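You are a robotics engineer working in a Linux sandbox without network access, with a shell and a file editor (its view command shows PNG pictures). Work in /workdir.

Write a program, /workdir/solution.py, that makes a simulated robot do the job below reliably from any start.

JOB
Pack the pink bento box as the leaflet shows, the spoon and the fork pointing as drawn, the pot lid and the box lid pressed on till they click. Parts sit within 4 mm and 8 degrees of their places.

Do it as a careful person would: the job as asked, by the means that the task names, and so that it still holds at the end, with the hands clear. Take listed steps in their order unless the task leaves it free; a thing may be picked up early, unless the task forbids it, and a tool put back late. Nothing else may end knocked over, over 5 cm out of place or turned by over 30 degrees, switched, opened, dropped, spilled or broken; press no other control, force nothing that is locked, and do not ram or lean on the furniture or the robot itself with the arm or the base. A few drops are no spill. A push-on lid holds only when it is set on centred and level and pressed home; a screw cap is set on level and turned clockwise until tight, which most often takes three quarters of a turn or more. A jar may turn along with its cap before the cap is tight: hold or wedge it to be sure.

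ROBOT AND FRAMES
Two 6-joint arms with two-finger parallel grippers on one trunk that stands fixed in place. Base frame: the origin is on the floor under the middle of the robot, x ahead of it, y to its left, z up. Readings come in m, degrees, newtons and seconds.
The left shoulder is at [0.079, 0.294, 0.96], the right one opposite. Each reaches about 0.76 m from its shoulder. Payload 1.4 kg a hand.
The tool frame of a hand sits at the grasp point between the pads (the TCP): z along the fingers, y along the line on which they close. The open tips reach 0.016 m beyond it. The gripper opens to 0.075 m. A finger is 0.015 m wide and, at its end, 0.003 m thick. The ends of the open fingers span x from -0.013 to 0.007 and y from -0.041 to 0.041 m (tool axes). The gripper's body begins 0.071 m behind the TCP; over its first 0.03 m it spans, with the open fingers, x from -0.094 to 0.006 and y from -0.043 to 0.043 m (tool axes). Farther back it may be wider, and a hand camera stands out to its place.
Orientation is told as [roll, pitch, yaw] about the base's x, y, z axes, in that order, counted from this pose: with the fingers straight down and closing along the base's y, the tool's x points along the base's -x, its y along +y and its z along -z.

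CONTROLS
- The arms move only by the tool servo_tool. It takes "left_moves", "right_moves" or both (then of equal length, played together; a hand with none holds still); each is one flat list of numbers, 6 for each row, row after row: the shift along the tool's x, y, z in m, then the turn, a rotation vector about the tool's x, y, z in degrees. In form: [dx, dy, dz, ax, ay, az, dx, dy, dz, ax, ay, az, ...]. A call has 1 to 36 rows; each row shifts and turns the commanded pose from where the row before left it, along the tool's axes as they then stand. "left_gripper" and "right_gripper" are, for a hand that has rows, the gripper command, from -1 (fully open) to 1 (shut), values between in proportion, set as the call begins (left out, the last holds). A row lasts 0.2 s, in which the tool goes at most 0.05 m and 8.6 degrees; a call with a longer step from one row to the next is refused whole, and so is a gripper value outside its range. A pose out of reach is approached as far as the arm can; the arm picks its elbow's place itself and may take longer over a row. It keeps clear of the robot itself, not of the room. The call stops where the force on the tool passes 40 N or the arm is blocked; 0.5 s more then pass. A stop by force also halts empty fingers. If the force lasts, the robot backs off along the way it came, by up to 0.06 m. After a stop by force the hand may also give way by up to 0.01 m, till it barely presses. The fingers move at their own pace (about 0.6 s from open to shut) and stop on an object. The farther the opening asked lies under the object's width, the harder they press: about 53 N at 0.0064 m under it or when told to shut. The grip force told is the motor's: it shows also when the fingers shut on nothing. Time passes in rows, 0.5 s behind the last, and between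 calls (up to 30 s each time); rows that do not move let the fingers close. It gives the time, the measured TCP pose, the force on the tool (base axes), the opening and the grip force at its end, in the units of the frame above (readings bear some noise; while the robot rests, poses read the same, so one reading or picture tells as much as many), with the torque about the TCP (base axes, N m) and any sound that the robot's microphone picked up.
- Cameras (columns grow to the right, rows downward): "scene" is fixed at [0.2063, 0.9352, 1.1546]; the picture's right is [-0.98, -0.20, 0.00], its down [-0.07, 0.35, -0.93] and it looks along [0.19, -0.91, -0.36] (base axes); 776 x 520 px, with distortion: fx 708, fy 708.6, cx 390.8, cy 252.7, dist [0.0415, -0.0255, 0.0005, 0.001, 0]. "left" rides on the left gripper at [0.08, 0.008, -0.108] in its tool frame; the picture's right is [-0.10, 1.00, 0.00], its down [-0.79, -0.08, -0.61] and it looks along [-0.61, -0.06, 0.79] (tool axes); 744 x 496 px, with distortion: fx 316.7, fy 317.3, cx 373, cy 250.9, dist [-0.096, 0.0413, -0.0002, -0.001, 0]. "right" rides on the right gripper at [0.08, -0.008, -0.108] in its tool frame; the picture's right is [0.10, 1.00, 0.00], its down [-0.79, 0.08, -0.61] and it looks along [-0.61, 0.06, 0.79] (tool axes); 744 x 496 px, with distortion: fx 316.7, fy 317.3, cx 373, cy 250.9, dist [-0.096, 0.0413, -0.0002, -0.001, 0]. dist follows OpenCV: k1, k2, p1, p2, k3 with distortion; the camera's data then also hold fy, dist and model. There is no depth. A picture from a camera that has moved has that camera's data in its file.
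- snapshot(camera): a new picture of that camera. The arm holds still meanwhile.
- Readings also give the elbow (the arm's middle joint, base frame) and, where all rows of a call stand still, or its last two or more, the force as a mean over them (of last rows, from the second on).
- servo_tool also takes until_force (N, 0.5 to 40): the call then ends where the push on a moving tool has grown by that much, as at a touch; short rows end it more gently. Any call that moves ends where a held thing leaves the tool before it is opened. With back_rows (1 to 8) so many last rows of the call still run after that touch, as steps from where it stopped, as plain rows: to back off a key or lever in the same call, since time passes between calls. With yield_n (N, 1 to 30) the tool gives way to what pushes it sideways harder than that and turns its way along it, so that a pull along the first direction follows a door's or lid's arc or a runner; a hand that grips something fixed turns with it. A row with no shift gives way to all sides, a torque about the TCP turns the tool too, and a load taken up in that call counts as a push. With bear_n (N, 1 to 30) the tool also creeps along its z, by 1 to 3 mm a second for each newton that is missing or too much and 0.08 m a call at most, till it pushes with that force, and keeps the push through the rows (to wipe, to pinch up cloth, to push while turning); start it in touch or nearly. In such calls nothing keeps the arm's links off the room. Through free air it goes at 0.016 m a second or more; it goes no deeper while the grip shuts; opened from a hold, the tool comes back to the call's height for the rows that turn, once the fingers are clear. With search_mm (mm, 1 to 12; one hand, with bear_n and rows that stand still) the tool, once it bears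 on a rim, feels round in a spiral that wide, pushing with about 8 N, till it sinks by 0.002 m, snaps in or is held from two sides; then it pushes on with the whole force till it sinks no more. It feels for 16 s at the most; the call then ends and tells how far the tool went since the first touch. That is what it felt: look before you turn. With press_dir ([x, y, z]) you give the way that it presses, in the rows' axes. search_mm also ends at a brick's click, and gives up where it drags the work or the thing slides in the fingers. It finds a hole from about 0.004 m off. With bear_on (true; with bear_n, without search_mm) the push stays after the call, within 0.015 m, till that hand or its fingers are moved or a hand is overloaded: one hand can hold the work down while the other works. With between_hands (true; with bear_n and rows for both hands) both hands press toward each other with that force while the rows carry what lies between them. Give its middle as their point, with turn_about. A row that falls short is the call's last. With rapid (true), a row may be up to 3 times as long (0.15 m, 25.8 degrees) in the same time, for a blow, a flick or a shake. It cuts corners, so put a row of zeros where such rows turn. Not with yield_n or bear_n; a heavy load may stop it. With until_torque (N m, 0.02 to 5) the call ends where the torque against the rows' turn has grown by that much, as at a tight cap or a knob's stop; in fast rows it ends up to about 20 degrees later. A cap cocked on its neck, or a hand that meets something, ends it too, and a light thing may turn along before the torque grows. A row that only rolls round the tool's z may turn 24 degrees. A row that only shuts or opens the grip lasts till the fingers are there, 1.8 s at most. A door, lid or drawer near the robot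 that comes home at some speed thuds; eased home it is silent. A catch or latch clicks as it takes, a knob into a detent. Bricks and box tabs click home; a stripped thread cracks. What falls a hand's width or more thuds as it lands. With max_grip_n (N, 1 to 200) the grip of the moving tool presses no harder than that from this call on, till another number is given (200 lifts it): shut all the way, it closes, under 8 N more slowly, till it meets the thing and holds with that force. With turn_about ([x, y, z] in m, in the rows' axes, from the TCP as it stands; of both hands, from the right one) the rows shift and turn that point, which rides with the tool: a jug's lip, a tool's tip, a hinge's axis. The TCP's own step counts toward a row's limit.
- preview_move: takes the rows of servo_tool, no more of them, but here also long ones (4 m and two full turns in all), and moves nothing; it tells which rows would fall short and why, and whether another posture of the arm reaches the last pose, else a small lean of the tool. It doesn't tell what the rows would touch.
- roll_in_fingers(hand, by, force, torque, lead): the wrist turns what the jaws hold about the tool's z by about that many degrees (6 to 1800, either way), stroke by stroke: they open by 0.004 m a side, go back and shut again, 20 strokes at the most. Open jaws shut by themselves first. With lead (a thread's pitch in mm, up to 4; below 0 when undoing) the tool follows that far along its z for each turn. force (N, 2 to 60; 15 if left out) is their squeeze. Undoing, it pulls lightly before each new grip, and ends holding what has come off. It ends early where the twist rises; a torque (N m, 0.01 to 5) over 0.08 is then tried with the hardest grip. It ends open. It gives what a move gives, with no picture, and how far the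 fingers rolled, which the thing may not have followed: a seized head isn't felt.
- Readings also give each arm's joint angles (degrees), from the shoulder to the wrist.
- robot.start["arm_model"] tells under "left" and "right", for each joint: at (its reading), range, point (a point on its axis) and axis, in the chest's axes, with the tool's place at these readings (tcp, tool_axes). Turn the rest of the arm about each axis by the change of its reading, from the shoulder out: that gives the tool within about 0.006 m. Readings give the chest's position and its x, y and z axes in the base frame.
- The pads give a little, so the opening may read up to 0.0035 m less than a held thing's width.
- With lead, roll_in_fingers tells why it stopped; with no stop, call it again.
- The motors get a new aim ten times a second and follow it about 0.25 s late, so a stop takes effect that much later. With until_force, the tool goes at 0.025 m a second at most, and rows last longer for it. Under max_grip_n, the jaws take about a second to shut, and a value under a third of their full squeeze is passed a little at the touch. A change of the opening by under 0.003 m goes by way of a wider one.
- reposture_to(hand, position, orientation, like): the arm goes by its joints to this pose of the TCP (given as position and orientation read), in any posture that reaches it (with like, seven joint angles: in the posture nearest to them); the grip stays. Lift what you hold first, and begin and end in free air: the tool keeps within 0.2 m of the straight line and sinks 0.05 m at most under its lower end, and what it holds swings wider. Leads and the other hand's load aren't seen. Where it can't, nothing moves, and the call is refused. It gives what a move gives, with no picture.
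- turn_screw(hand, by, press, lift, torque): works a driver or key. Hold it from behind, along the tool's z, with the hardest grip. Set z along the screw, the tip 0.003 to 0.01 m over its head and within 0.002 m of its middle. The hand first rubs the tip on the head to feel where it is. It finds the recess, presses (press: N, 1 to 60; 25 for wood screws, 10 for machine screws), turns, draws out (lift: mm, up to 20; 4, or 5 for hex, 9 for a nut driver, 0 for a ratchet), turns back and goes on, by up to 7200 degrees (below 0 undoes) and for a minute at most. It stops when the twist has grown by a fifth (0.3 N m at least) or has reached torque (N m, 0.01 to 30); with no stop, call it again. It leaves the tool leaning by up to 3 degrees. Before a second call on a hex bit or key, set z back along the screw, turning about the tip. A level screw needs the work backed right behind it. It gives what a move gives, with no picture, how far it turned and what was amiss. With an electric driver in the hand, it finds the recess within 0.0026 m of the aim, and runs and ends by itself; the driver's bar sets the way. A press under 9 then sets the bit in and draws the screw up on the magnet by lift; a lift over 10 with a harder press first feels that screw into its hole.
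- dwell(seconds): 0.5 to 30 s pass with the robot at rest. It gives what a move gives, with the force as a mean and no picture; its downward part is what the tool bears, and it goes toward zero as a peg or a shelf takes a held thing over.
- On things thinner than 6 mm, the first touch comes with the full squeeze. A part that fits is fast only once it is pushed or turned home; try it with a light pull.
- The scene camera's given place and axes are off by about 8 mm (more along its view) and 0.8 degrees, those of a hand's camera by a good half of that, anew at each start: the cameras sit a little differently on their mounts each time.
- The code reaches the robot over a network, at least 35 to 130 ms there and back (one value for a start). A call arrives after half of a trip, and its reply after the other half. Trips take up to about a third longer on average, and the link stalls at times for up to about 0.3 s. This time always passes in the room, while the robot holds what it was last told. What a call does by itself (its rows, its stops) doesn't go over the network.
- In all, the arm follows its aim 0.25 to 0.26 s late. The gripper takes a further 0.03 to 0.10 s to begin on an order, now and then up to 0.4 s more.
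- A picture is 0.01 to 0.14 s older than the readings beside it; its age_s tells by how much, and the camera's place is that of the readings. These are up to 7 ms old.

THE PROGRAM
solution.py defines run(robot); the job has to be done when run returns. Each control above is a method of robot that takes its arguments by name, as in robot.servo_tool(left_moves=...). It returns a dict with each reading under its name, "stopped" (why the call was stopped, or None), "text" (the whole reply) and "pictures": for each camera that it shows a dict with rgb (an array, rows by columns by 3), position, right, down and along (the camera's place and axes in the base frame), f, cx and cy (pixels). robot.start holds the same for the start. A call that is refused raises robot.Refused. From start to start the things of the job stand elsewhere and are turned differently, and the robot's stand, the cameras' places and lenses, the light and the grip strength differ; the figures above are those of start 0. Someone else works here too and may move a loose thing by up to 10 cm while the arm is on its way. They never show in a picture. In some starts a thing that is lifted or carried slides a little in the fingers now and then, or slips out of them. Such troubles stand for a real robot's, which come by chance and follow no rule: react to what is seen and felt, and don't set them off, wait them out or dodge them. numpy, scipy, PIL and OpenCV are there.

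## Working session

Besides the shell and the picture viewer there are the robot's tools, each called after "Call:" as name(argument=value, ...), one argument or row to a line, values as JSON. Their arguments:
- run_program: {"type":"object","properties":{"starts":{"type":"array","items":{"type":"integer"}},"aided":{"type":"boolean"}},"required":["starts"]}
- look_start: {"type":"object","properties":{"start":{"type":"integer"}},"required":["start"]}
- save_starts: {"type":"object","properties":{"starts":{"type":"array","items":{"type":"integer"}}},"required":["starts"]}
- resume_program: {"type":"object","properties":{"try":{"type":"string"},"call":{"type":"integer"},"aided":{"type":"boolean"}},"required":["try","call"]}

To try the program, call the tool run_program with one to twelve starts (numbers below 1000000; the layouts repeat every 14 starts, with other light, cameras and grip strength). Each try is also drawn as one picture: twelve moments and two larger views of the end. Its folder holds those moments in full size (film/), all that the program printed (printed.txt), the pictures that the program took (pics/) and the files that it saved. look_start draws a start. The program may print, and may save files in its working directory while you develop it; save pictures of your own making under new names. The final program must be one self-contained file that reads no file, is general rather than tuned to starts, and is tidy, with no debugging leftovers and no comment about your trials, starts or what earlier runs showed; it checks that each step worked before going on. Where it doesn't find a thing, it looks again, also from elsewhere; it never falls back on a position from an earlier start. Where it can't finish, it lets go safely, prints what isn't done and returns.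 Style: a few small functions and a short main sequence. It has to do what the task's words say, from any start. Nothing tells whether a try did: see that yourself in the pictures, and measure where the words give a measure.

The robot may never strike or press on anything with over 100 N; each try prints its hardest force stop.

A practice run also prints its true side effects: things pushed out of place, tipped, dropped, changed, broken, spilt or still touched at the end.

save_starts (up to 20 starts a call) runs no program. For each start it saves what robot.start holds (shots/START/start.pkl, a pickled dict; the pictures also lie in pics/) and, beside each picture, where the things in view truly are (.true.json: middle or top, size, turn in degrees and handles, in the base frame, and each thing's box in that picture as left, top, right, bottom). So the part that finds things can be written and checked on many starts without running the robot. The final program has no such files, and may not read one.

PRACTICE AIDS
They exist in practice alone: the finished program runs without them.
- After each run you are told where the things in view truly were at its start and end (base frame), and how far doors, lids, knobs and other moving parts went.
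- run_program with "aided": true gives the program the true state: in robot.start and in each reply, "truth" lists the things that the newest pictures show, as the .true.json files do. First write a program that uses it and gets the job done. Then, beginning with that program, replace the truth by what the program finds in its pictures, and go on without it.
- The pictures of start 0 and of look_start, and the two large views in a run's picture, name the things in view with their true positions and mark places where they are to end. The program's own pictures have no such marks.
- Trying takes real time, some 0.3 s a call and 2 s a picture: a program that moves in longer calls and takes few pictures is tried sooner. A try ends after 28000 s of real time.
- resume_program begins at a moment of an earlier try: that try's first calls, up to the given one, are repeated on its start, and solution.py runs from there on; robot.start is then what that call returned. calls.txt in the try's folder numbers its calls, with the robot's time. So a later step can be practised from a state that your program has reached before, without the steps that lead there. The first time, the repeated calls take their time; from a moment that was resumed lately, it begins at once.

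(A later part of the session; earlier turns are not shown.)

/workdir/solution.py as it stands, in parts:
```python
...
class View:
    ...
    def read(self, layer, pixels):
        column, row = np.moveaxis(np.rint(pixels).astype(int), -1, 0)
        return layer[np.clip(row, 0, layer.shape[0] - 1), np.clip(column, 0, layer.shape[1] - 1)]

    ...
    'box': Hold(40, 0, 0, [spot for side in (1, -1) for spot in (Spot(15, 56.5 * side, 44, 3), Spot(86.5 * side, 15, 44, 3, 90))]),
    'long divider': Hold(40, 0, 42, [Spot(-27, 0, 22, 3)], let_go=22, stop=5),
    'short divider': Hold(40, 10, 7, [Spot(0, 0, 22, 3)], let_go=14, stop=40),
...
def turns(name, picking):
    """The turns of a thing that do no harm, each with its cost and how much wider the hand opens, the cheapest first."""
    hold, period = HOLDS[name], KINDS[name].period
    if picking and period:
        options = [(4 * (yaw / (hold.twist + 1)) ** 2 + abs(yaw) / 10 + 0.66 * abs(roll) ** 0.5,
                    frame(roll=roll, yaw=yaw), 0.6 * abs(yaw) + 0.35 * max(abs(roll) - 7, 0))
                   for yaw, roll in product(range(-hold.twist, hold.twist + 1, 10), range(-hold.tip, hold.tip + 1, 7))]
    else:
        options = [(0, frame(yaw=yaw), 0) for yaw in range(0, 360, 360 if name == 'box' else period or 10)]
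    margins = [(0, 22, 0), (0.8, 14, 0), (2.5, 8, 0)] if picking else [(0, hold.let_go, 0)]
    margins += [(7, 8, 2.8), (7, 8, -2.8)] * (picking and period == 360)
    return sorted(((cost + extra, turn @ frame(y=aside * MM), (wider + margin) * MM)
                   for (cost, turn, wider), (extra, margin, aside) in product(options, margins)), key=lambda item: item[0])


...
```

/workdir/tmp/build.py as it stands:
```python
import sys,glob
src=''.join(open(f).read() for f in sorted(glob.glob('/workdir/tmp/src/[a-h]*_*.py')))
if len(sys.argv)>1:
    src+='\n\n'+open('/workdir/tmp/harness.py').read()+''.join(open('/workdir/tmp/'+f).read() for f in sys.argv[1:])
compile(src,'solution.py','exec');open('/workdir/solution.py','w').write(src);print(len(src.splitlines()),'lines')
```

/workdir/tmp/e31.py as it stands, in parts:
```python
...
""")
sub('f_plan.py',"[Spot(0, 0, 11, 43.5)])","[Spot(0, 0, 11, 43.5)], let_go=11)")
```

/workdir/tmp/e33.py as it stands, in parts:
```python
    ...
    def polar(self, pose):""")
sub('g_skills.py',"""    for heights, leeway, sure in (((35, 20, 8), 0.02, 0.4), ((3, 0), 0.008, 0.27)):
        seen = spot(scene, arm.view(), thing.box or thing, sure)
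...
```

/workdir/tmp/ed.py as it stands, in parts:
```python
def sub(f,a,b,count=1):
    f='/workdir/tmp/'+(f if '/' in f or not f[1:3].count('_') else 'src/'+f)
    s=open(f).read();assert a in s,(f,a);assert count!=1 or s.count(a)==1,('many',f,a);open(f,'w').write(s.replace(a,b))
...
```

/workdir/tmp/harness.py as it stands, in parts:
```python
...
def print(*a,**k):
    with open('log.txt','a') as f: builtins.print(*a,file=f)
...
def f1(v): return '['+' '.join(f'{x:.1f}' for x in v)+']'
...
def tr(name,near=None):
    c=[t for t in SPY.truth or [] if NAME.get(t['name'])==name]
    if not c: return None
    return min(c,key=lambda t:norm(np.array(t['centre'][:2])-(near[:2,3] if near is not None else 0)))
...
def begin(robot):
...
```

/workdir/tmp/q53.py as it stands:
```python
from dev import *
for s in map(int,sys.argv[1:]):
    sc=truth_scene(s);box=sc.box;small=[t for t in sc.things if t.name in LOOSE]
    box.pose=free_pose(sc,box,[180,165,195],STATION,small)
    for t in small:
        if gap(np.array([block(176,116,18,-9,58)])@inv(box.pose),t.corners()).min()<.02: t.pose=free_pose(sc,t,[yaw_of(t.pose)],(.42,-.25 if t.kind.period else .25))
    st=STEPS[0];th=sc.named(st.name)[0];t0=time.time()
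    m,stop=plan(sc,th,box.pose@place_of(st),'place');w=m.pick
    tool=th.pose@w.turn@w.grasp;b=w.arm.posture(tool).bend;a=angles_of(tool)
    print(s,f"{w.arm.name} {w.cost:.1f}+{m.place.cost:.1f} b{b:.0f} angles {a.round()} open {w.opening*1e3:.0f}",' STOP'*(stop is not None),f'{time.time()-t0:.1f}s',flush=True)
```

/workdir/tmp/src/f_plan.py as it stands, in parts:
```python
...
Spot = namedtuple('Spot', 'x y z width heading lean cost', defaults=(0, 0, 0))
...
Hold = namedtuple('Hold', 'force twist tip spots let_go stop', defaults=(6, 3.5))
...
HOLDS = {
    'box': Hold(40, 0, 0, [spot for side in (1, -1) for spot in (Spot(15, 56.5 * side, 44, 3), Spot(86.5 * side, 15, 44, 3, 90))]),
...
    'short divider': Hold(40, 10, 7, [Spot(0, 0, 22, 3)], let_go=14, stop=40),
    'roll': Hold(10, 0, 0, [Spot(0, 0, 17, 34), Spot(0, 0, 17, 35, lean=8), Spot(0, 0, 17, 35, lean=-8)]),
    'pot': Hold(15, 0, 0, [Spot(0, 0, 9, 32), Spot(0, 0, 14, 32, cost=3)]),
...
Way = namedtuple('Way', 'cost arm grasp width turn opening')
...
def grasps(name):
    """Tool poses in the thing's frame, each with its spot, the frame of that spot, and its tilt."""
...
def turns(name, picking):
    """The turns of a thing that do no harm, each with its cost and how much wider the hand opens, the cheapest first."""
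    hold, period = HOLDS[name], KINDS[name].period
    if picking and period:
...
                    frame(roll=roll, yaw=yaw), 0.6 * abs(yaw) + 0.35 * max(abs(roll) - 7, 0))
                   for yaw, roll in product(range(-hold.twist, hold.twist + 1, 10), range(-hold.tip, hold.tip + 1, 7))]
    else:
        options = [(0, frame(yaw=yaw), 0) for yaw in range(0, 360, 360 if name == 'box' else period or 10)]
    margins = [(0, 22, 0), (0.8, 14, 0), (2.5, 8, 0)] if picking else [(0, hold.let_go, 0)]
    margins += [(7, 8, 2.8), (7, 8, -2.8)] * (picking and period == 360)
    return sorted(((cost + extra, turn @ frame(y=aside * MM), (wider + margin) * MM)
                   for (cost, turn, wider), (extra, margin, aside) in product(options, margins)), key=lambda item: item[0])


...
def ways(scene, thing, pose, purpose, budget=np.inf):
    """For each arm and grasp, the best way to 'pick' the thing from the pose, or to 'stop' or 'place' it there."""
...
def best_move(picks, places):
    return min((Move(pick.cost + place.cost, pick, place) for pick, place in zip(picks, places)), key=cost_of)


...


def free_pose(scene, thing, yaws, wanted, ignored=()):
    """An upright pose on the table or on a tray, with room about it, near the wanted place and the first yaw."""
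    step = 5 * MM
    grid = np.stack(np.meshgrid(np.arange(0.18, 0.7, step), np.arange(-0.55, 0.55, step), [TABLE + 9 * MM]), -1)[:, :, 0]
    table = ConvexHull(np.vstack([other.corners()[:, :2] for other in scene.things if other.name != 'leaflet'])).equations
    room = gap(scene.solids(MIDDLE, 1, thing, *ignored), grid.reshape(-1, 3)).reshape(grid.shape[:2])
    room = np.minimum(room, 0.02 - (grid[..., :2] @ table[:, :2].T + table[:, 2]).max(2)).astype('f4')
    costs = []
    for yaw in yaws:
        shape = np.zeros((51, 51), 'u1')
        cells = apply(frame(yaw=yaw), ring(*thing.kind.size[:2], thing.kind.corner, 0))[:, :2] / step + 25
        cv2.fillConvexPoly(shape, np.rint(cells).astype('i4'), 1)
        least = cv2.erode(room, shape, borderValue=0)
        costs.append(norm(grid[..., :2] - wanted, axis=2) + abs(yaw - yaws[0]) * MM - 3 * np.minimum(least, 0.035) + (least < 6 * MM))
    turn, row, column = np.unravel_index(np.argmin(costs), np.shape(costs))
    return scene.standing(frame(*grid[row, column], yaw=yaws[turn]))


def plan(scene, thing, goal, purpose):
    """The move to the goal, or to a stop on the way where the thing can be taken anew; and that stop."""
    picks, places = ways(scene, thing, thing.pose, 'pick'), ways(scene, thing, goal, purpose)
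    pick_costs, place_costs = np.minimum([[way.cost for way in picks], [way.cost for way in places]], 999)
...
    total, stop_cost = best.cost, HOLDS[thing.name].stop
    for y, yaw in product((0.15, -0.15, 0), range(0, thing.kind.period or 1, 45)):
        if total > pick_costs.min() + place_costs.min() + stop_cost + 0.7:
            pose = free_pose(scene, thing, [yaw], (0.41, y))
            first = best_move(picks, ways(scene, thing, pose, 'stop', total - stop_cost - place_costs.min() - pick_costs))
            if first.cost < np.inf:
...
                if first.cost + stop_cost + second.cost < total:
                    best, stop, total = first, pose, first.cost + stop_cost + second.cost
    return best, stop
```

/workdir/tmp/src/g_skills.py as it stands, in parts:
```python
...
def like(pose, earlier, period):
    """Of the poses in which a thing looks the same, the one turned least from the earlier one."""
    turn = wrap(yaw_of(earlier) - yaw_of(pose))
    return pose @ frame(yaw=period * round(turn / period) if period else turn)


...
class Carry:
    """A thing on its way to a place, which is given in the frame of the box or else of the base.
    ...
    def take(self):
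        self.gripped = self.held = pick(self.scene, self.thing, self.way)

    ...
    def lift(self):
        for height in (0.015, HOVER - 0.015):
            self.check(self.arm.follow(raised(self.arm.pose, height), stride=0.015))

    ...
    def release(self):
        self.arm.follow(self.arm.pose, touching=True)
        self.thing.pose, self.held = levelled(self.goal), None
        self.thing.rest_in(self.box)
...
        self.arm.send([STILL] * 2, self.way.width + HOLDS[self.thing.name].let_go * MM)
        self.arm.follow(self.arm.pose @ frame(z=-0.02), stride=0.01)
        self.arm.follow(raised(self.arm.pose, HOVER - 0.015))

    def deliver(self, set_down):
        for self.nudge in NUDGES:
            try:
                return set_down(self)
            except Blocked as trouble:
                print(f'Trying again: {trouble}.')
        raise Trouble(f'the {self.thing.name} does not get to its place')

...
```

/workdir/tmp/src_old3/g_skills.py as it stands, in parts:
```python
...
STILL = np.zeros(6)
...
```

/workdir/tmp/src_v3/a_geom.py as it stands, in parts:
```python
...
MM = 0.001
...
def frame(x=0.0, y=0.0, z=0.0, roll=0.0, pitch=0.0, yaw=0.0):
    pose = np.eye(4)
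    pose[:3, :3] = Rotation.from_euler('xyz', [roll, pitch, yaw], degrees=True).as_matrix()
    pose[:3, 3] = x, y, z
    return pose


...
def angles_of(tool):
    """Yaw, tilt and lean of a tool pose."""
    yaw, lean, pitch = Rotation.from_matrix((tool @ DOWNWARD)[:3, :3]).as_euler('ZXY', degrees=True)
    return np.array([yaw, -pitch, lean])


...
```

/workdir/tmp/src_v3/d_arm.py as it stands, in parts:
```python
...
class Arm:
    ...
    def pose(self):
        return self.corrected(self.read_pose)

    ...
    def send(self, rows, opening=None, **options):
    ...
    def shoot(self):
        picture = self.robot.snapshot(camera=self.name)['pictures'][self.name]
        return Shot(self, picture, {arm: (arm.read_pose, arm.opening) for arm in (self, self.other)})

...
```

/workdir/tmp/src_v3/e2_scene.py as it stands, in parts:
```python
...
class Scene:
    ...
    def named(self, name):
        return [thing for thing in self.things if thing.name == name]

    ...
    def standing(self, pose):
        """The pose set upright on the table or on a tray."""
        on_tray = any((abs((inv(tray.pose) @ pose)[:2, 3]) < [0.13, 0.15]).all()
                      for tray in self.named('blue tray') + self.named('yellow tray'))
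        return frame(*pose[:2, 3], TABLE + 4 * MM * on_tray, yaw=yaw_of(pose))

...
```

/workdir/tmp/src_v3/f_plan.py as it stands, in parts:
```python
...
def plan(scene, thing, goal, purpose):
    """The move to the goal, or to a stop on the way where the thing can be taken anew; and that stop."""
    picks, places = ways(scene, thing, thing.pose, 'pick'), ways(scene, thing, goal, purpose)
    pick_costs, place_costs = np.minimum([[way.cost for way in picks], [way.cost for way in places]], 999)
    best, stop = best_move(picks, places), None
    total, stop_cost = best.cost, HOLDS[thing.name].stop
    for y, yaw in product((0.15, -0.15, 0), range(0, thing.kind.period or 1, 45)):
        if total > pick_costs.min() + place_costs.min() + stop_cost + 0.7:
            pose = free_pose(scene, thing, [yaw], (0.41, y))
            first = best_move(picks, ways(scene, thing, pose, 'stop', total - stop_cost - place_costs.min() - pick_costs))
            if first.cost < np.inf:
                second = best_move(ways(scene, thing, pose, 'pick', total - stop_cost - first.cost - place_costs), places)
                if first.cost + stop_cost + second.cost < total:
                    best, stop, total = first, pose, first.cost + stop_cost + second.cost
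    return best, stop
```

```bash
cd /workdir/tmp; export OMP_NUM_THREADS=1 OPENBLAS_NUM_THREADS=1; python - <<'E'
from ed import *
sub('f_plan.py',"Hold(40, 0, 42, [Spot(-27, 0, 22, 3)]","Hold(40, 10, 42, [Spot(-27, 0, 22, 3)]")
sub('f_plan.py',"0.66 * abs(roll) ** 0.5","0.45 * abs(roll) ** 0.7")
sub('f_plan.py','''def free_pose(''','''def upright(picks):
    """What the fingers tip far sits askew in them, so such a pick will only do for a stop."""
    return [way if way.turn is None or way.turn[2, 2] > 0.98 else way._replace(cost=np.inf) for way in picks]


def free_pose(''')
sub('f_plan.py',"best, stop = best_move(picks, places), None","best, stop = best_move(upright(picks), places), None")
sub('f_plan.py',"""                second = best_move(ways(scene, thing, pose, 'pick', total - stop_cost - first.cost - place_costs), places)
""","""                repicks = ways(scene, thing, pose, 'pick', total - stop_cost - first.cost - place_costs)
                second = best_move(upright(repicks), places)
""")
sub('g_skills.py',"""        self.arm.send([STILL] * 2, self.way.width + HOLDS[self.thing.name].let_go * MM)
""","""        if 'divider' in self.thing.name and not self.box:  # it comes to rest between the pads before they leave it
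            self.arm.send([STILL], self.way.width + 3 * MM)
        self.arm.send([STILL] * 2, self.way.width + HOLDS[self.thing.name].let_go * MM)
""")
E
python q53.py 0 1 2 3 4 5 6 7 8 9 10 11 12 13
cat > e56.py <<'E'
TRIALS=[(20,35,0,0,0),(20,-35,0,0,-3),(20,28,3,3,2),(20,-28,-3,-3,2),(20,42,0,-3,-3),(15,-42,0,3,2),(35,21,0,3,0),(35,-21,3,-3,-3)]
def search(sc,th): raise RuntimeError('search '+th.name)
def run(robot):
    sc,ex=begin(robot)
    try:
        th=sc.named('long divider')[0];arm=sc.arms[0];p=sc.standing(frame(.41,.15,.75,yaw=-20))
        picks=ways(sc,th,th.pose,'pick');m=best_move(picks,ways(sc,th,p,'stop'))
        c=Carry(sc,th,m.pick,p@m.place.turn);c.take();c.deliver(lay);builtins.print('far pick ok',f1(angles_of(th.tried[-1])))
        for i,(tilt,roll,along,across,up) in enumerate(TRIALS):
            th.pose=like(th.pose,np.eye(4),180);sg=np.sign(roll)
            g,_,pivot,_=[x for x in grasps(th.name) if x[3]==tilt][0]
            turn=pivot@frame(along*MM,across*sg*MM,up*MM)@frame(roll=roll)@inv(pivot)
            way=Way(0,arm,g,3*MM,turn,(25+.35*(abs(roll)-7))*MM);c=Carry(sc,th,way,p)
            c.take();c.lift();c.arm.shoot();t=tr(th.name);z=(arm.pose@c.held)[2,3]+.018-t['centre'][2]
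            c.deliver(lay);arm.shoot();t2=tr(th.name)
            builtins.print(i,(tilt,roll,along,across,up),'lower by',round(z*1e3,1),'tilt held',t['tilt'],'after',t2 and t2['tilt'])
            if t2 and t2['tilt']>30: break
    except Exception: builtins.print('FAIL',traceback.format_exc()[-300:])
E
python build.py e56.py
```

```text
0 left 0.0+0.7 b94 angles [73. 20.  0.] open 25  1.9s
1 left 4.6+0.3 b41 angles [ 66.  30. -21.] open 30  STOP 3.0s
2 left 1.0+3.6 b43 angles [-6. 35.  0.] open 25  1.7s
3 left 5.2+0.1 b43 angles [-99.  15.  28.] open 32  STOP 2.6s
4 left 5.9+0.1 b44 angles [ 97.  15. -35.] open 35  STOP 3.5s
5 left 3.5+1.3 b83 angles [-82.  25.   0.] open 11  1.2s
6 left 0.0+0.4 b84 angles [25. 20.  0.] open 25  2.0s
7 right 0.1+0.1 b67 angles [56. 20.  0.] open 25  3.0s
8 left 0.7+0.5 b39 angles [33. 25.  0.] open 25  2.5s
9 left 0.1+0.5 b89 angles [53. 20.  0.] open 25  1.5s
10 left 0.0+0.1 b97 angles [-48.  20.   0.] open 25  1.7s
11 left 0.6+0.5 b41 angles [48. 25.  0.] open 25  2.2s
12 left 2.6+1.3 b32 angles [-22.  30.   0.] open 25  2.3s
13 left 0.6+0.5 b43 angles [-28.  25.   0.] open 25  2.1s
1677 lines
```

Call:
resume_program(
  try="040_start87",
  call=83,
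  aided=true,
)

```text
start 87: the program ran to its end; ended at 475 s after 297 calls; force stops 0; side effects: none; picture: runs/054_start87/film.png
truly, at the start (base frame, m): pink bento box middle [0.501, -0.09, 0.774], turned 147.0 degrees; long white divider middle [0.669, 0.192, 0.763], turned -99.0 degrees; short teal divider middle [0.586, 0.117, 0.767], turned -90.0 degrees; rice roll middle [0.506, 0.292, 0.763], turned -135.0 degrees; rice roll middle [0.568, 0.394, 0.759], turned 82.0 degrees; rice roll middle [0.506, 0.161, 0.763], turned 174.0 degrees; rice roll middle [0.321, 0.362, 0.759], turned 5.0 degrees; yellow fluted cup middle [0.534, 0.088, 0.76], turned -55.0 degrees; cherry tomato middle [0.341, -0.141, 0.757], turned 115.0 degrees; white sauce pot middle [0.495, 0.371, 0.755], turned -154.0 degrees; cream cutlery deck middle [0.398, -0.317, 0.757], turned -90.0 degrees; blue baby spoon middle [0.398, -0.443, 0.755], turned -180.0 degrees; orange baby fork middle [0.634, -0.481, 0.751], turned -159.0 degrees; green pot lid middle [0.405, 0.364, 0.753], turned -154.0 degrees; teal bento lid middle [0.544, -0.317, 0.762], turned -90.0 degrees; yellow tray middle [0.471, -0.345, 0.751], turned -90.0 degrees
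truly, at the end (base frame, m): pink bento box middle [0.415, -0.055, 0.774], turned -180.0 degrees; long white divider middle [0.405, 0.153, 0.767], turned -20.0 degrees; short teal divider middle [0.586, 0.117, 0.767], turned -90.0 degrees; rice roll middle [0.506, 0.292, 0.763], turned -135.0 degrees; rice roll middle [0.568, 0.394, 0.759], turned 82.0 degrees; rice roll middle [0.506, 0.161, 0.763], turned 174.0 degrees; rice roll middle [0.321, 0.362, 0.759], turned 5.0 degrees; yellow fluted cup middle [0.534, 0.088, 0.76], turned -55.0 degrees; cherry tomato middle [0.419, 0.249, 0.761], turned -146.0 degrees; white sauce pot middle [0.495, 0.371, 0.755], turned -154.0 degrees; cream cutlery deck middle [0.398, -0.317, 0.757], turned -90.0 degrees; blue baby spoon middle [0.398, -0.443, 0.755], turned -180.0 degrees; orange baby fork middle [0.634, -0.481, 0.751], turned -159.0 degrees; green pot lid middle [0.405, 0.364, 0.753], turned -154.0 degrees; teal bento lid middle [0.544, -0.317, 0.762], turned -90.0 degrees; blue tray middle [0.471, 0.185, 0.752], turned -90.0 degrees
far pick ok [-98.4 15.0 35.0]
0 (20, 35, 0, 0, 0) lower by 4.8 tilt held 36 after 0
1 (20, -35, 0, 0, -3) lower by 1.2 tilt held 36 after 0
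2 (20, 28, 3, 3, 2) lower by -0.5 tilt held 27 after 0
3 (20, -28, -3, -3, 2) lower by 2.5 tilt held 28 after 0
4 (20, 42, 0, -3, -3) lower by 0.6 tilt held 43 after 0
5 (15, -42, 0, 3, 2) lower by 7.6 tilt held 43 after 0
6 (35, 21, 0, 3, 0) lower by 3.2 tilt held 22 after 0
7 (35, -21, 3, -3, -3) lower by -0.6 tilt held 21 after 0
```

```bash
cd /workdir/tmp; python build.py; cp ../solution.py final_v3.py; rm -rf src_v3; cp -r src src_v3; diff final_v2.py final_v3.py; python - <<'E'
import ast,re
s=open('/workdir/solution.py').read();t=ast.parse(s)
names=[n.name for n in ast.walk(t) if isinstance(n,(ast.FunctionDef,ast.ClassDef))]+[x.id for n in t.body if isinstance(n,ast.Assign) for tg in n.targets for x in ast.walk(tg) if isinstance(x,ast.Name)]
print('unused:',[n for n in names if len(re.findall(r'\b'+n+r'\b',s))<2],'longest line',max(map(len,s.splitlines())),'open(' in s)
E
```

```text
1534 lines
494a495,498
> class Stretched(Trouble):
>     """A thing is in sight, but the planned grasp would leave the arm so straight that it sways."""
> 
> 
860c864
<     'long divider': Hold(40, 50, 7, [Spot(-27, 0, 22, 3)], let_go=22, stop=5),
---
>     'long divider': Hold(40, 10, 42, [Spot(-27, 0, 22, 3)], let_go=22, stop=5),
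897,898c901,903
<         options = [(4 * (yaw / (hold.twist + 1)) ** 2 + abs(yaw) / 10 + abs(roll) / 4, frame(roll=roll, yaw=yaw), abs(yaw) * 0.6)
<                    for yaw, roll in product(range(-hold.twist, hold.twist + 1, 10), {0, hold.tip, -hold.tip})]
---
>         options = [(4 * (yaw / (hold.twist + 1)) ** 2 + abs(yaw) / 10 + 0.45 * abs(roll) ** 0.7,
>                     frame(roll=roll, yaw=yaw), 0.6 * abs(yaw) + 0.35 * max(abs(roll) - 7, 0))
>                    for yaw, roll in product(range(-hold.twist, hold.twist + 1, 10), range(-hold.tip, hold.tip + 1, 7))]
914c919
<     return ((max(20 - slack, 0) / 9) ** 2 + 2 / slack + care * (max(80 - bend, 0) / 25) ** 2
---
>     return ((max(20 - slack, 0) / 9) ** 2 + 2 / slack + care * (max(80 - bend, 0) / 25) ** 2 + (max(40 - bend, 0) / 7) ** 2
937c942
<                 if thing.kind.period and abs(yaw_of(turn)) > 5:
---
>                 if thing.kind.period and norm(step_of(turn)[3:]) > 0.15:
947a953,957
> def upright(picks):
>     """What the fingers tip far sits askew in them, so such a pick will only do for a stop."""
>     return [way if way.turn is None or way.turn[2, 2] > 0.98 else way._replace(cost=np.inf) for way in picks]
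> 
> 
970c980
<     best, stop = best_move(picks, places), None
---
>     best, stop = best_move(upright(picks), places), None
977c987,988
<                 second = best_move(ways(scene, thing, pose, 'pick', total - stop_cost - first.cost - place_costs), places)
---
>                 repicks = ways(scene, thing, pose, 'pick', total - stop_cost - first.cost - place_costs)
>                 second = best_move(upright(repicks), places)
1042a1054
>     least_bend = min(26, arm.posture(planned @ grasp).bend - 4)
1060a1073,1074
>         if arm.posture(planned @ grasp).bend < least_bend:
>             raise Stretched(f'the {thing.name} is farther away than it seemed')
1167a1182,1183
>         if 'divider' in self.thing.name and not self.box:  # it comes to rest between the pads before they leave it
>             self.arm.send([STILL], self.way.width + 3 * MM)
1228,1229c1244,1246
<     def aim(sideways):
<         return dict(zip('xy', np.where(np.arange(2) == across, sideways, carry.offset[:2] * guided)))
---
>     def aim(sideways, slope=0):
>         place = np.where(np.arange(2) == across, sideways, carry.offset[:2] * guided)
>         return {'x': place[0], 'y': place[1], ('roll', 'pitch')[across]: slope}
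1233c1250
<     line = aim(carry.nudge)
---
>     line, slope = aim(carry.nudge), 0
1236a1254,1257
>         for other in (3, -3):  # what is not quite level wedges between the walls
>             if z + 6 < carry.offset[2] < height - 4:
>                 slope = other
>                 carry.go(touching=True, z=z, **aim(carry.offset[across], slope))
1239c1260
<         line = aim(carry.offset[across])
---
>         line = aim(carry.offset[across], slope)
1243c1264
<     carry.go(touching=True, z=-3, **aim(carry.offset[across]))
---
>     carry.go(touching=True, z=-3, **aim(carry.offset[across], slope))
1415c1436,1437
<             search(scene, thing)
---
>             if not isinstance(trouble, Stretched):
>                 search(scene, thing)
unused: ['run'] longest line 137 False
```

Call:
run_program(
  starts=[99,101,102,91,92,93],
)

```text
start 99: the program ran to its end; ended at 872 s after 618 calls; force stops 0; side effects: none; picture: runs/055_start99/film.png
truly, at the start (base frame, m): pink bento box middle [0.521, 0.071, 0.774], turned 38.0 degrees; long white divider middle [0.69, 0.357, 0.763], turned 66.0 degrees; short teal divider middle [0.586, 0.267, 0.767], turned -90.0 degrees; rice roll middle [0.545, 0.242, 0.763], turned -152.0 degrees; rice roll middle [0.3, 0.285, 0.759], turned 70.0 degrees; rice roll middle [0.346, 0.041, 0.759], turned 158.0 degrees; rice roll middle [0.543, 0.309, 0.763], turned -65.0 degrees; yellow fluted cup middle [0.466, 0.558, 0.756], turned 155.0 degrees; cherry tomato middle [0.446, 0.331, 0.761], turned 104.0 degrees; white sauce pot middle [0.3, 0.354, 0.755], turned 171.0 degrees; cream cutlery deck middle [0.404, -0.16, 0.757], turned -87.0 degrees; blue baby spoon middle [0.409, -0.286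, 0.755], turned -177.0 degrees; orange baby fork middle [0.555, -0.279, 0.755], turned -177.0 degrees; green pot lid middle [0.38, 0.558, 0.753], turned -22.0 degrees; teal bento lid middle [0.55, -0.153, 0.762], turned -87.0 degrees; blue tray middle [0.471, 0.335, 0.752], turned -90.0 degrees
truly, at the end (base frame, m): pink bento box middle [0.4, 0.046, 0.774], turned -179.0 degrees; long white divider middle [0.401, 0.046, 0.767], turned -89.0 degrees; short teal divider middle [0.357, 0.046, 0.767], turned 0.0 degrees; rice roll middle [0.42, 0.073, 0.763], turned -70.0 degrees; rice roll middle [0.463, 0.017, 0.763], turned -11.0 degrees; rice roll middle [0.422, 0.02, 0.763], turned -89.0 degrees; rice roll middle [0.463, 0.075, 0.763], turned -54.0 degrees; yellow fluted cup middle [0.356, 0.072, 0.76], turned -56.0 degrees; cherry tomato middle [0.355, 0.075, 0.764], turned 36.0 degrees; white sauce pot middle [0.358, 0.018, 0.759], turned 172.0 degrees; cream cutlery deck middle [0.401, 0.046, 0.793], turned -180.0 degrees; blue baby spoon middle [0.397, 0.015, 0.795], turned -179.0 degrees; orange baby fork middle [0.401, 0.076, 0.795], turned -179.0 degrees; green pot lid middle [0.358, 0.018, 0.772], turned -111.0 degrees; teal bento lid middle [0.4, 0.046, 0.809], turned -179.0 degrees; blue tray middle [0.471, 0.335, 0.752], turned -90.0 degrees
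The box is packed and closed.

start 101: the program ran to its end; ended at 933 s after 625 calls; force stops 0; side effects: none; picture: runs/055_start101/film.png
truly, at the start (base frame, m): pink bento box middle [0.501, -0.09, 0.774], turned 147.0 degrees; long white divider middle [0.669, 0.192, 0.763], turned -99.0 degrees; short teal divider middle [0.586, 0.117, 0.767], turned -90.0 degrees; rice roll middle [0.506, 0.292, 0.763], turned -135.0 degrees; rice roll middle [0.568, 0.394, 0.759], turned 82.0 degrees; rice roll middle [0.506, 0.161, 0.763], turned 174.0 degrees; rice roll middle [0.321, 0.362, 0.759], turned 5.0 degrees; yellow fluted cup middle [0.534, 0.088, 0.76], turned -55.0 degrees; cherry tomato middle [0.341, -0.141, 0.757], turned 115.0 degrees; white sauce pot middle [0.495, 0.371, 0.755], turned -154.0 degrees; cream cutlery deck middle [0.398, -0.317, 0.757], turned -90.0 degrees; blue baby spoon middle [0.398, -0.443, 0.755], turned -180.0 degrees; orange baby fork middle [0.634, -0.481, 0.751], turned -159.0 degrees; green pot lid middle [0.405, 0.364, 0.753], turned -154.0 degrees; teal bento lid middle [0.544, -0.317, 0.762], turned -90.0 degrees; blue tray middle [0.471, 0.185, 0.752], turned -90.0 degrees
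truly, at the end (base frame, m): pink bento box middle [0.411, -0.055, 0.774], turned -179.0 degrees; long white divider middle [0.411, -0.055, 0.767], turned 91.0 degrees; short teal divider middle [0.367, -0.056, 0.767], turned 1.0 degrees; rice roll middle [0.431, -0.028, 0.763], turned -126.0 degrees; rice roll middle [0.474, -0.026, 0.763], turned 101.0 degrees; rice roll middle [0.433, -0.083, 0.763], turned 167.0 degrees; rice roll middle [0.475, -0.083, 0.763], turned 46.0 degrees; yellow fluted cup middle [0.367, -0.03, 0.76], turned -33.0 degrees; cherry tomato middle [0.366, -0.029, 0.764], turned 145.0 degrees; white sauce pot middle [0.368, -0.083, 0.759], turned 114.0 degrees; cream cutlery deck middle [0.412, -0.055, 0.793], turned 1.0 degrees; orange baby fork middle [0.41, -0.024, 0.795], turned -179.0 degrees; green pot lid middle [0.368, -0.083, 0.772], turned 136.0 degrees; teal bento lid middle [0.411, -0.055, 0.809], turned 1.0 degrees; yellow tray middle [0.471, -0.345, 0.751], turned -90.0 degrees; blue tray middle [0.472, 0.185, 0.752], turned -90.0 degrees
Trying again: the short divider is not where it was.
Trying again: the short divider is not where it was.
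The box is packed and closed.

start 102: the program ran to its end; ended at 922 s after 587 calls; force stops 0; side effects: none; picture: runs/055_start102/film.png
truly, at the start (base frame, m): pink bento box middle [0.507, 0.064, 0.774], turned 86.0 degrees; long white divider middle [0.697, 0.409, 0.763], turned -83.0 degrees; short teal divider middle [0.586, 0.267, 0.767], turned -90.0 degrees; rice roll middle [0.42, 0.51, 0.759], turned 172.0 degrees; rice roll middle [0.365, 0.265, 0.763], turned -80.0 degrees; rice roll middle [0.353, 0.037, 0.759], turned 92.0 degrees; rice roll middle [0.53, 0.412, 0.763], turned 179.0 degrees; yellow fluted cup middle [0.395, 0.112, 0.756], turned -31.0 degrees; cherry tomato middle [0.617, 0.085, 0.757], turned 1.0 degrees; white sauce pot middle [0.317, 0.513, 0.755], turned -177.0 degrees; cream cutlery deck middle [0.398, -0.167, 0.757], turned -90.0 degrees; blue baby spoon middle [0.398, -0.293, 0.755], turned -180.0 degrees; orange baby fork middle [0.582, -0.347, 0.751], turned -10.0 degrees; green pot lid middle [0.474, 0.4, 0.757], turned -77.0 degrees; teal bento lid middle [0.544, -0.167, 0.762], turned -90.0 degrees; yellow tray middle [0.471, -0.195, 0.751], turned -90.0 degrees
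truly, at the end (base frame, m): pink bento box middle [0.417, 0.045, 0.774], turned -179.0 degrees; cream cutlery deck middle [0.417, 0.046, 0.793], turned -179.0 degrees; blue baby spoon middle [0.416, 0.017, 0.795], turned -179.0 degrees; orange baby fork middle [0.418, 0.076, 0.795], turned -179.0 degrees; teal bento lid middle [0.417, 0.045, 0.809], turned -179.0 degrees; blue tray middle [0.471, 0.335, 0.752], turned -90.0 degrees; yellow tray middle [0.471, -0.195, 0.751], turned -90.0 degrees
Trying again: the roll is not where it was.
The box is packed and closed.

start 91: the program ran to its end; ended at 963 s after 609 calls; force stops 0; side effects: none; picture: runs/055_start91/film.png
truly, at the start (base frame, m): pink bento box middle [0.563, -0.043, 0.774], turned 75.0 degrees; long white divider middle [0.432, 0.059, 0.763], turned 56.0 degrees; short teal divider middle [0.586, 0.167, 0.767], turned -90.0 degrees; rice roll middle [0.356, 0.413, 0.759], turned 62.0 degrees; rice roll middle [0.549, 0.165, 0.763], turned -174.0 degrees; rice roll middle [0.479, 0.248, 0.763], turned -78.0 degrees; rice roll middle [0.516, 0.322, 0.763], turned -36.0 degrees; yellow fluted cup middle [0.713, 0.322, 0.756], turned -153.0 degrees; cherry tomato middle [0.428, 0.253, 0.761], turned 104.0 degrees; white sauce pot middle [0.303, 0.291, 0.755], turned -156.0 degrees; cream cutlery deck middle [0.398, -0.267, 0.757], turned -90.0 degrees; blue baby spoon middle [0.344, -0.457, 0.751], turned -176.0 degrees; orange baby fork middle [0.544, -0.393, 0.755], turned -180.0 degrees; green pot lid middle [0.676, 0.237, 0.753], turned -60.0 degrees; teal bento lid middle [0.544, -0.267, 0.762], turned -90.0 degrees; blue tray middle [0.471, 0.235,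 0.752], turned -90.0 degrees
truly, at the end (base frame, m): pink bento box middle [0.395, -0.07, 0.774], turned 180.0 degrees; long white divider middle [0.394, -0.071, 0.767], turned 90.0 degrees; short teal divider middle [0.352, -0.07, 0.767], turned 0.0 degrees; rice roll middle [0.459, -0.044, 0.763], turned -8.0 degrees; rice roll middle [0.415, -0.099, 0.763], turned 175.0 degrees; rice roll middle [0.415, -0.043, 0.763], turned -69.0 degrees; rice roll middle [0.459, -0.098, 0.763], turned -76.0 degrees; yellow fluted cup middle [0.35, -0.042, 0.76], turned -143.0 degrees; cherry tomato middle [0.35, -0.042, 0.764], turned 3.0 degrees; white sauce pot middle [0.351, -0.096, 0.759], turned 8.0 degrees; cream cutlery deck middle [0.395, -0.07, 0.793], turned 180.0 degrees; blue baby spoon middle [0.393, -0.099, 0.795], turned -180.0 degrees; orange baby fork middle [0.395, -0.039, 0.795], turned -180.0 degrees; green pot lid middle [0.351, -0.096, 0.772], turned -138.0 degrees; teal bento lid middle [0.395, -0.07, 0.809], turned 180.0 degrees; yellow tray middle [0.471, -0.295, 0.751], turned -90.0 degrees
The box is packed and closed.

start 92: the program ran to its end; ended at 131 s after 59 calls; force stops 0; side effects: none; picture: runs/055_start92/film.png
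truly, at the start (base frame, m): pink bento box middle [0.372, -0.049, 0.774], turned 90.0 degrees; long white divider middle [0.634, 0.257, 0.763], turned -147.0 degrees; short teal divider middle [0.536, 0.167, 0.767], turned -90.0 degrees; rice roll middle [0.469, 0.144, 0.763], turned 160.0 degrees; rice roll middle [0.52, 0.08, 0.759], turned 78.0 degrees; rice roll middle [0.272, 0.066, 0.759], turned -39.0 degrees; rice roll middle [0.669, 0.352, 0.759], turned -8.0 degrees; yellow fluted cup middle [0.481, 0.448, 0.756], turned -83.0 degrees; cherry tomato middle [0.374, 0.08, 0.757], turned -175.0 degrees; white sauce pot middle [0.402, 0.427, 0.755], turned 144.0 degrees; cream cutlery deck middle [0.348, -0.267, 0.757], turned -90.0 degrees; blue baby spoon middle [0.348, -0.393, 0.755], turned -180.0 degrees; orange baby fork middle [0.246, -0.396, 0.751], turned -81.0 degrees; green pot lid middle [0.231, 0.219, 0.753], turned -125.0 degrees; teal bento lid middle [0.494, -0.267, 0.762], turned -90.0 degrees; yellow tray middle [0.421, -0.295, 0.751], turned -90.0 degrees
truly, at the end (base frame, m): pink bento box middle [0.372, -0.049, 0.774], turned 90.0 degrees; long white divider middle [0.634, 0.257, 0.763], turned -147.0 degrees; short teal divider middle [0.536, 0.167, 0.767], turned -90.0 degrees; rice roll middle [0.469, 0.144, 0.763], turned 160.0 degrees; rice roll middle [0.52, 0.08, 0.759], turned 78.0 degrees; rice roll middle [0.272, 0.066, 0.759], turned -39.0 degrees; rice roll middle [0.669, 0.352, 0.759], turned -8.0 degrees; yellow fluted cup middle [0.481, 0.448, 0.756], turned -83.0 degrees; cherry tomato middle [0.374, 0.08, 0.757], turned -175.0 degrees; white sauce pot middle [0.402, 0.427, 0.755], turned 144.0 degrees; cream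 cutlery deck middle [0.348, -0.267, 0.757], turned -90.0 degrees; blue baby spoon middle [0.348, -0.393, 0.755], turned -180.0 degrees; orange baby fork middle [0.246, -0.396, 0.751], turned -81.0 degrees; green pot lid middle [0.231, 0.219, 0.753], turned -125.0 degrees; teal bento lid middle [0.494, -0.267, 0.762], turned -90.0 degrees; yellow tray middle [0.421, -0.295, 0.751], turned -90.0 degrees
Stopped: not found: fork. Not packed: long divider, short divider, roll, roll, roll, roll, pot, cup, pot lid, tomato, deck, fork, spoon, lid

start 93: the program ran to its end; ended at 898 s after 608 calls; force stops 0; side effects: none; picture: runs/055_start93/film.png
truly, at the start (base frame, m): pink bento box middle [0.537, -0.069, 0.774], turned 16.0 degrees; long white divider middle [0.453, 0.201, 0.767], turned 53.0 degrees; short teal divider middle [0.586, 0.117, 0.767], turned -90.0 degrees; rice roll middle [0.413, 0.389, 0.759], turned 159.0 degrees; rice roll middle [0.719, 0.302, 0.759], turned 15.0 degrees; rice roll middle [0.533, 0.221, 0.763], turned 88.0 degrees; rice roll middle [0.477, 0.109, 0.763], turned -51.0 degrees; yellow fluted cup middle [0.328, -0.141, 0.756], turned 13.0 degrees; cherry tomato middle [0.34, 0.379, 0.757], turned 33.0 degrees; white sauce pot middle [0.473, 0.401, 0.755], turned 159.0 degrees; cream cutlery deck middle [0.407, -0.289, 0.757], turned -93.0 degrees; blue baby spoon middle [0.401, -0.415, 0.755], turned 178.0 degrees; orange baby fork middle [0.547, -0.422, 0.755], turned 178.0 degrees; green pot lid middle [0.358, -0.005, 0.753], turned 117.0 degrees; teal bento lid middle [0.553, -0.296, 0.762], turned -93.0 degrees; blue tray middle [0.471, 0.185, 0.752], turned -90.0 degrees
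truly, at the end (base frame, m): pink bento box middle [0.403, -0.068, 0.774], turned 180.0 degrees; long white divider middle [0.403, -0.068, 0.767], turned -90.0 degrees; short teal divider middle [0.36, -0.068, 0.767], turned -1.0 degrees; rice roll middle [0.465, -0.098, 0.763], turned 146.0 degrees; rice roll middle [0.468, -0.04, 0.763], turned -95.0 degrees; rice roll middle [0.425, -0.041, 0.763], turned 97.0 degrees; rice roll middle [0.425, -0.094, 0.763], turned -62.0 degrees; yellow fluted cup middle [0.36, -0.041, 0.76], turned 34.0 degrees; cherry tomato middle [0.36, -0.041, 0.764], turned -127.0 degrees; white sauce pot middle [0.358, -0.095, 0.759], turned 69.0 degrees; cream cutlery deck middle [0.404, -0.068, 0.793], turned 180.0 degrees; orange baby fork middle [0.405, -0.037, 0.795], turned 180.0 degrees; green pot lid middle [0.358, -0.095, 0.772], turned 157.0 degrees; teal bento lid middle [0.403, -0.068, 0.809], turned 180.0 degrees; yellow tray middle [0.479, -0.32, 0.751], turned -93.0 degrees; blue tray middle [0.471, 0.185, 0.752], turned -90.0 degrees
Trying again: the short divider does not slip in.
Trying again: the roll is not where it was.
The box is packed and closed.
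```

```bash
cd /workdir/tmp; cat src/e2_scene.py; sed -n '/^def candidates/,$p' src/c_vision.py; cat verify.py | head -30; ls ../runs/055_start92/pics | grep png | tr '\n' ' '
```

```text
# ---------------------------------------------------------------- the scene

SEARCH_ORDER = ['leaflet', 'blue tray', 'yellow tray', 'box', 'lid', 'deck', 'roll', 'tomato', 'cup', 'short divider',
                'pot lid', 'fork', 'spoon', 'pot', 'long divider']
FAR_AWAY = block(1, 1, 0, 0, 1)[None]


def bear_side(view, box, others):
    """Evidence that the bear, which is yellower than the box, is on the wall toward -y."""
    evidence = 0
    for turn in (0, 180):
        wall = box.pose @ frame(yaw=turn) @ frame(y=-0.058, z=0.028)
        eye = (inv(wall) @ view.pose)[:3, 3]
        spots = apply(wall, [(x + dx, 0, dz) for x in (0, -0.03, 0.03) for dx, dz in product((-0.004, 0, 0.004), repeat=2)])
        if -eye[1] > 0.15 * norm(eye) and view.sees(spots, [others]).all():
            red, green, blue = view.read(view.rgb, view.project(spots)).reshape(3, 9, 3).mean(1).T
            hue = 60 * (green - blue) / np.maximum(red - np.minimum(green, blue), 1)
            evidence += (-1 if turn else 1) * -eye[1] / norm(eye) ** 2 * np.clip(hue[0] - hue[1:].mean() - 6, -6, 6)
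    return evidence


class Scene:
    """The arms, and the things as they were last seen."""

    def __init__(self, robot):
        state = dict(robot.start)
        self.arms = left, right = [Arm(robot, name, state) for name in ('left', 'right')]
        left.other, right.other = right, left
        self.things = []
        self.packed = {}  # each thing's place in the box

    def named(self, name):
        return [thing for thing in self.things if thing.name == name]

    @property
    def box(self):
        return self.named('box')[0]

    @property
    def busy(self):
        """The arm that worked last, for the other one is parked higher."""
        return min(self.arms, key=lambda arm: arm.pose[2, 3])

    def solids(self, near, within, *but):
        """The solids of the things about a point."""
        return np.concatenate([FAR_AWAY] + [
            thing.solids() for thing in self.things if thing not in but and thing.box not in but and
            (thing.name == 'leaflet' or norm(thing.pose[:2, 3] - near[:2]) < within + thing.kind.size[0] * 0.8 * MM)])

    def vacant(self, pose, *but):
        trays = self.named('blue tray') + self.named('yellow tray')
        return gap(self.solids(pose[:3, 3], 0.1, *trays, *but), pose[None, :3, 3] + 3 * MM * UP)[0] > 4 * MM

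    def standing(self, pose):
        """The pose set upright on the table or on a tray."""
        on_tray = any((abs((inv(tray.pose) @ pose)[:2, 3]) < [0.13, 0.15]).all()
                      for tray in self.named('blue tray') + self.named('yellow tray'))
        return frame(*pose[:2, 3], TABLE + 4 * MM * on_tray, yaw=yaw_of(pose))

    def let_rest(self, thing):
        """Takes the thing to stand upright on whatever lies under it."""
        inside = thing is not self.box and (abs((inv(self.box.pose) @ thing.pose)[:2, 3]) < [0.085, 0.055]).all()
        thing.rest_in(self.box if inside else None)
        if inside:
            thing.place = frame(*thing.place[:2, 3], (43.5 if self.named('deck')[0] in self.packed else 4) * MM,
                                yaw=yaw_of(thing.place))
        else:
            thing.pose = self.standing(thing.pose)

    def tour(self, poses):
        shots = []
        for arm in self.arms:
            arm.other.park()
            for x, y, z, yaw, tilt in poses:
                arm.travel(pointing(x, y * arm.side, z, yaw * arm.side, tilt), opening=OPEN)
                shots.append(arm.shoot())
            arm.park()
        return shots

    def missing(self, name):
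        return (4 if name == 'roll' else 1) - len(self.named(name))

    def gather(self, views, name):
        """Adds the things of a kind that are still missing and that the pictures agree on."""
        missing = self.missing(name)
        found = [(quality(f) ** 4 / norm(f.pose[:3, 3] - view.pose[:3, 3]) ** 2, f) for view in views if missing
                 for f in sightings(view, name, doubt(10, 3, 0.7, 6), most=missing + 2) if quality(f) > 0.5]

        def support(pose):
            return [(weight, f.pose) for weight, f in found if norm(f.pose[:2, 3] - pose[:2, 3]) < 0.018
                    and abs(wrap(yaw_of(f.pose) - yaw_of(pose), KINDS[name].period or 1)) < 20]

        for _, best in sorted(found, key=lambda item: -item[0] - sum(weight for weight, _ in support(item[1].pose))):
            if missing and quality(best) > 0.6 and ('tray' in name or self.vacant(best.pose)):
                weights, poses = zip(*support(best.pose))
                pose = frame(*np.average(poses, 0, weights)[:3, 3], yaw=yaw_of(best.pose))
                self.things.append(Thing(name, self.standing(pose)))
                missing -= 1

    def take_stock(self, shots):
        views = [shot.arm.view(shot) for shot in shots]
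        for name in SEARCH_ORDER:
            self.gather(views, name)
            for thing, view in product(self.named(name), views):
                if name in ('leaflet', 'box', 'lid', 'deck', 'roll'):
                    view.hide(thing.corners())
        return views

    def orient_box(self, views):
        box = self.box
        if sum(bear_side(view, box, self.solids(box.pose[:3, 3], 0.2, box)) for view in views) < 0:
            box.pose = box.pose @ frame(yaw=180)
def candidates(view, kind, centre, radius):
    """Upright poses near the centre where the thing's colour fills its footprint, the best first."""
    bodies = [edge.corners for edge in kind.edges if edge.colour == kind.edges[0].colour and edge.kind == 'outline']
    step = np.clip(kind.size[0] / 30, 2.5, 8) * MM
    half = int(kind.size[0] * 0.75 * MM / step) + 4
    radius += half * step
    x = np.arange(max(centre[0] - radius, WORK_AREA[0]), min(centre[0] + radius, WORK_AREA[1]), step)
    y = np.arange(max(centre[1] - radius, -WORK_AREA[2]), min(centre[1] + radius, WORK_AREA[2]), step)
    grid = np.stack(np.meshgrid(x, y, [centre[2]]), -1)[:, :, 0]
    layer = np.max([tint(view.rgb, colour) for colour in kind.colours], 0)
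    filled = shown = 1
    for height in (bodies[0][:, 2].min() + 4 * MM, bodies[0][:, 2].max() - 4 * MM):
        pixels = view.project(grid + UP * height).astype('f4')
        filled = np.minimum(filled, cv2.remap(layer, pixels, None, cv2.INTER_LINEAR))
        shown = np.minimum(shown, cv2.remap(view.free, pixels, None, cv2.INTER_NEAREST))
    left, top, columns, rows = cv2.boundingRect((cv2.blur(filled * shown, (3, 3)) > 0.25).astype('u1'))
    if not rows:
        return
    part = np.s_[max(top - half, 0):top + rows + half, max(left - half, 0):left + columns + half]
    grid, signed = grid[part], ((2 * filled - 1) * shown)[part].astype('f4')
    yaws, scores = np.arange(0, kind.period or 1, 6), []
    for yaw in yaws:
        shape = np.zeros((2 * half + 1,) * 2, 'u1')
        for corners in bodies:
            cells = apply(frame(yaw=yaw), corners)[:, :2] / step + half
            cv2.fillConvexPoly(shape, cv2.convexHull(np.rint(16 * cells).astype('i4')), 1, shift=4)
        inside = (shape - cv2.erode(shape, None, iterations=3)).astype('f4')
        outside = (cv2.dilate(shape, None, iterations=3) - cv2.dilate(shape, None)).astype('f4')
        scores.append(cv2.filter2D(signed, -1, inside / inside.sum() - outside / outside.sum(),
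                                   borderType=cv2.BORDER_CONSTANT) / 2)
    scores = np.array(scores) * (norm(grid - centre, axis=2) < radius - half * step)
    while scores.max() > 0.25:
        turn, row, column = np.unravel_index(scores.argmax(), scores.shape)
        yield frame(*grid[row, column], yaw=yaws[turn])
        near = norm(grid - grid[row, column], axis=2) < max(0.02, kind.size[0] * MM / 3)
        scores[(abs(wrap(yaws - yaws[turn])) < (90 if kind.period == 360 else 999))[:, None, None] & near] = 0
from dev import *
import json,os
def pics(run):
    d=glob.glob(f'/workdir/runs/{run}*')[0];out=[]
    for f in sorted(glob.glob(d+'/pics/*.json'),key=lambda f:int(os.path.basename(f).split('_')[0])):
        if 'true' in f: continue
        j=json.load(open(f));j['file']=f[:-4]+'png';j['n']=int(os.path.basename(f).split('_')[0]);j['cam']=f[:-5].split('_')[-1]
        if j['n']: out.append(j)
    return out
def mkview(j,gains=1):
    j=dict(j,rgb=cv2.imread(j['file'])[...,::-1]);P=frame(*j['position']);P[:3,:3]=Rotation.from_matrix(np.c_[j['right'],j['down'],j['along']]).as_matrix()
    A=mkarms();a=[x for x in A if x.name==j['cam']][0];v=View(j,P,gains);tool=P@inv(a.mount)
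    parts=[apply(tool,p) for p in hand_parts(OPEN)];parts=[p for p in parts if apply(inv(P),p)[:,2].min()>.01]
    v.blockers=np.array([solid(p) for p in parts])
    for p in parts: v.hide(p)
    return v,tool
def gains_of(js,cam):
    v,_=mkview([j for j in js if j['cam']==cam][0]);side=1 if cam=='left' else -1
    table=np.array(list(product(np.arange(.33,.7,.005),np.arange(-.3,.55,.005)*side,[TABLE])))
    c=v.read(v.rgb,v.project(table[v.sees(table)]));c=c[tint(c[None],'wood')[0]>.5];g=WOOD/np.median(c/c[:,:1],0);return g/g.max()
def contact(run,a,b,cols=5,scale=.4):
    ims=[]
    for j in pics(run):
        if a<=j['n']<=b:
            im=np.ascontiguousarray(cv2.resize(cv2.imread(j['file']),None,fx=scale,fy=scale,interpolation=cv2.INTER_AREA)[::-1,::-1,::-1]);cv2.putText(im,f"{j['n']}{j['cam'][0]}",(4,16),0,.55,(255,255,255),2);ims.append(im)
    sheet(ims,cols)
def measure(run):
    js=pics(run);G={c:gains_of(js,c) for c in('left','right')};res={};ims={}
    for j in js[::-1]:
        if abs(j['position'][2]-.978)>.022: continue
000_left.png 000_right.png 000_scene.png 004_left.png 006_left.png 009_left.png 011_left.png 014_left.png 016_left.png 019_left.png 023_right.png 025_right.png 028_right.png 030_right.png 033_right.png 035_right.png 038_right.png 043_left.png 046_left.png 048_left.png 051_left.png 053_left.png 056_left.png 060_right.png 063_right.png 066_right.png 068_right.png 071_right.png 073_right.png 
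```

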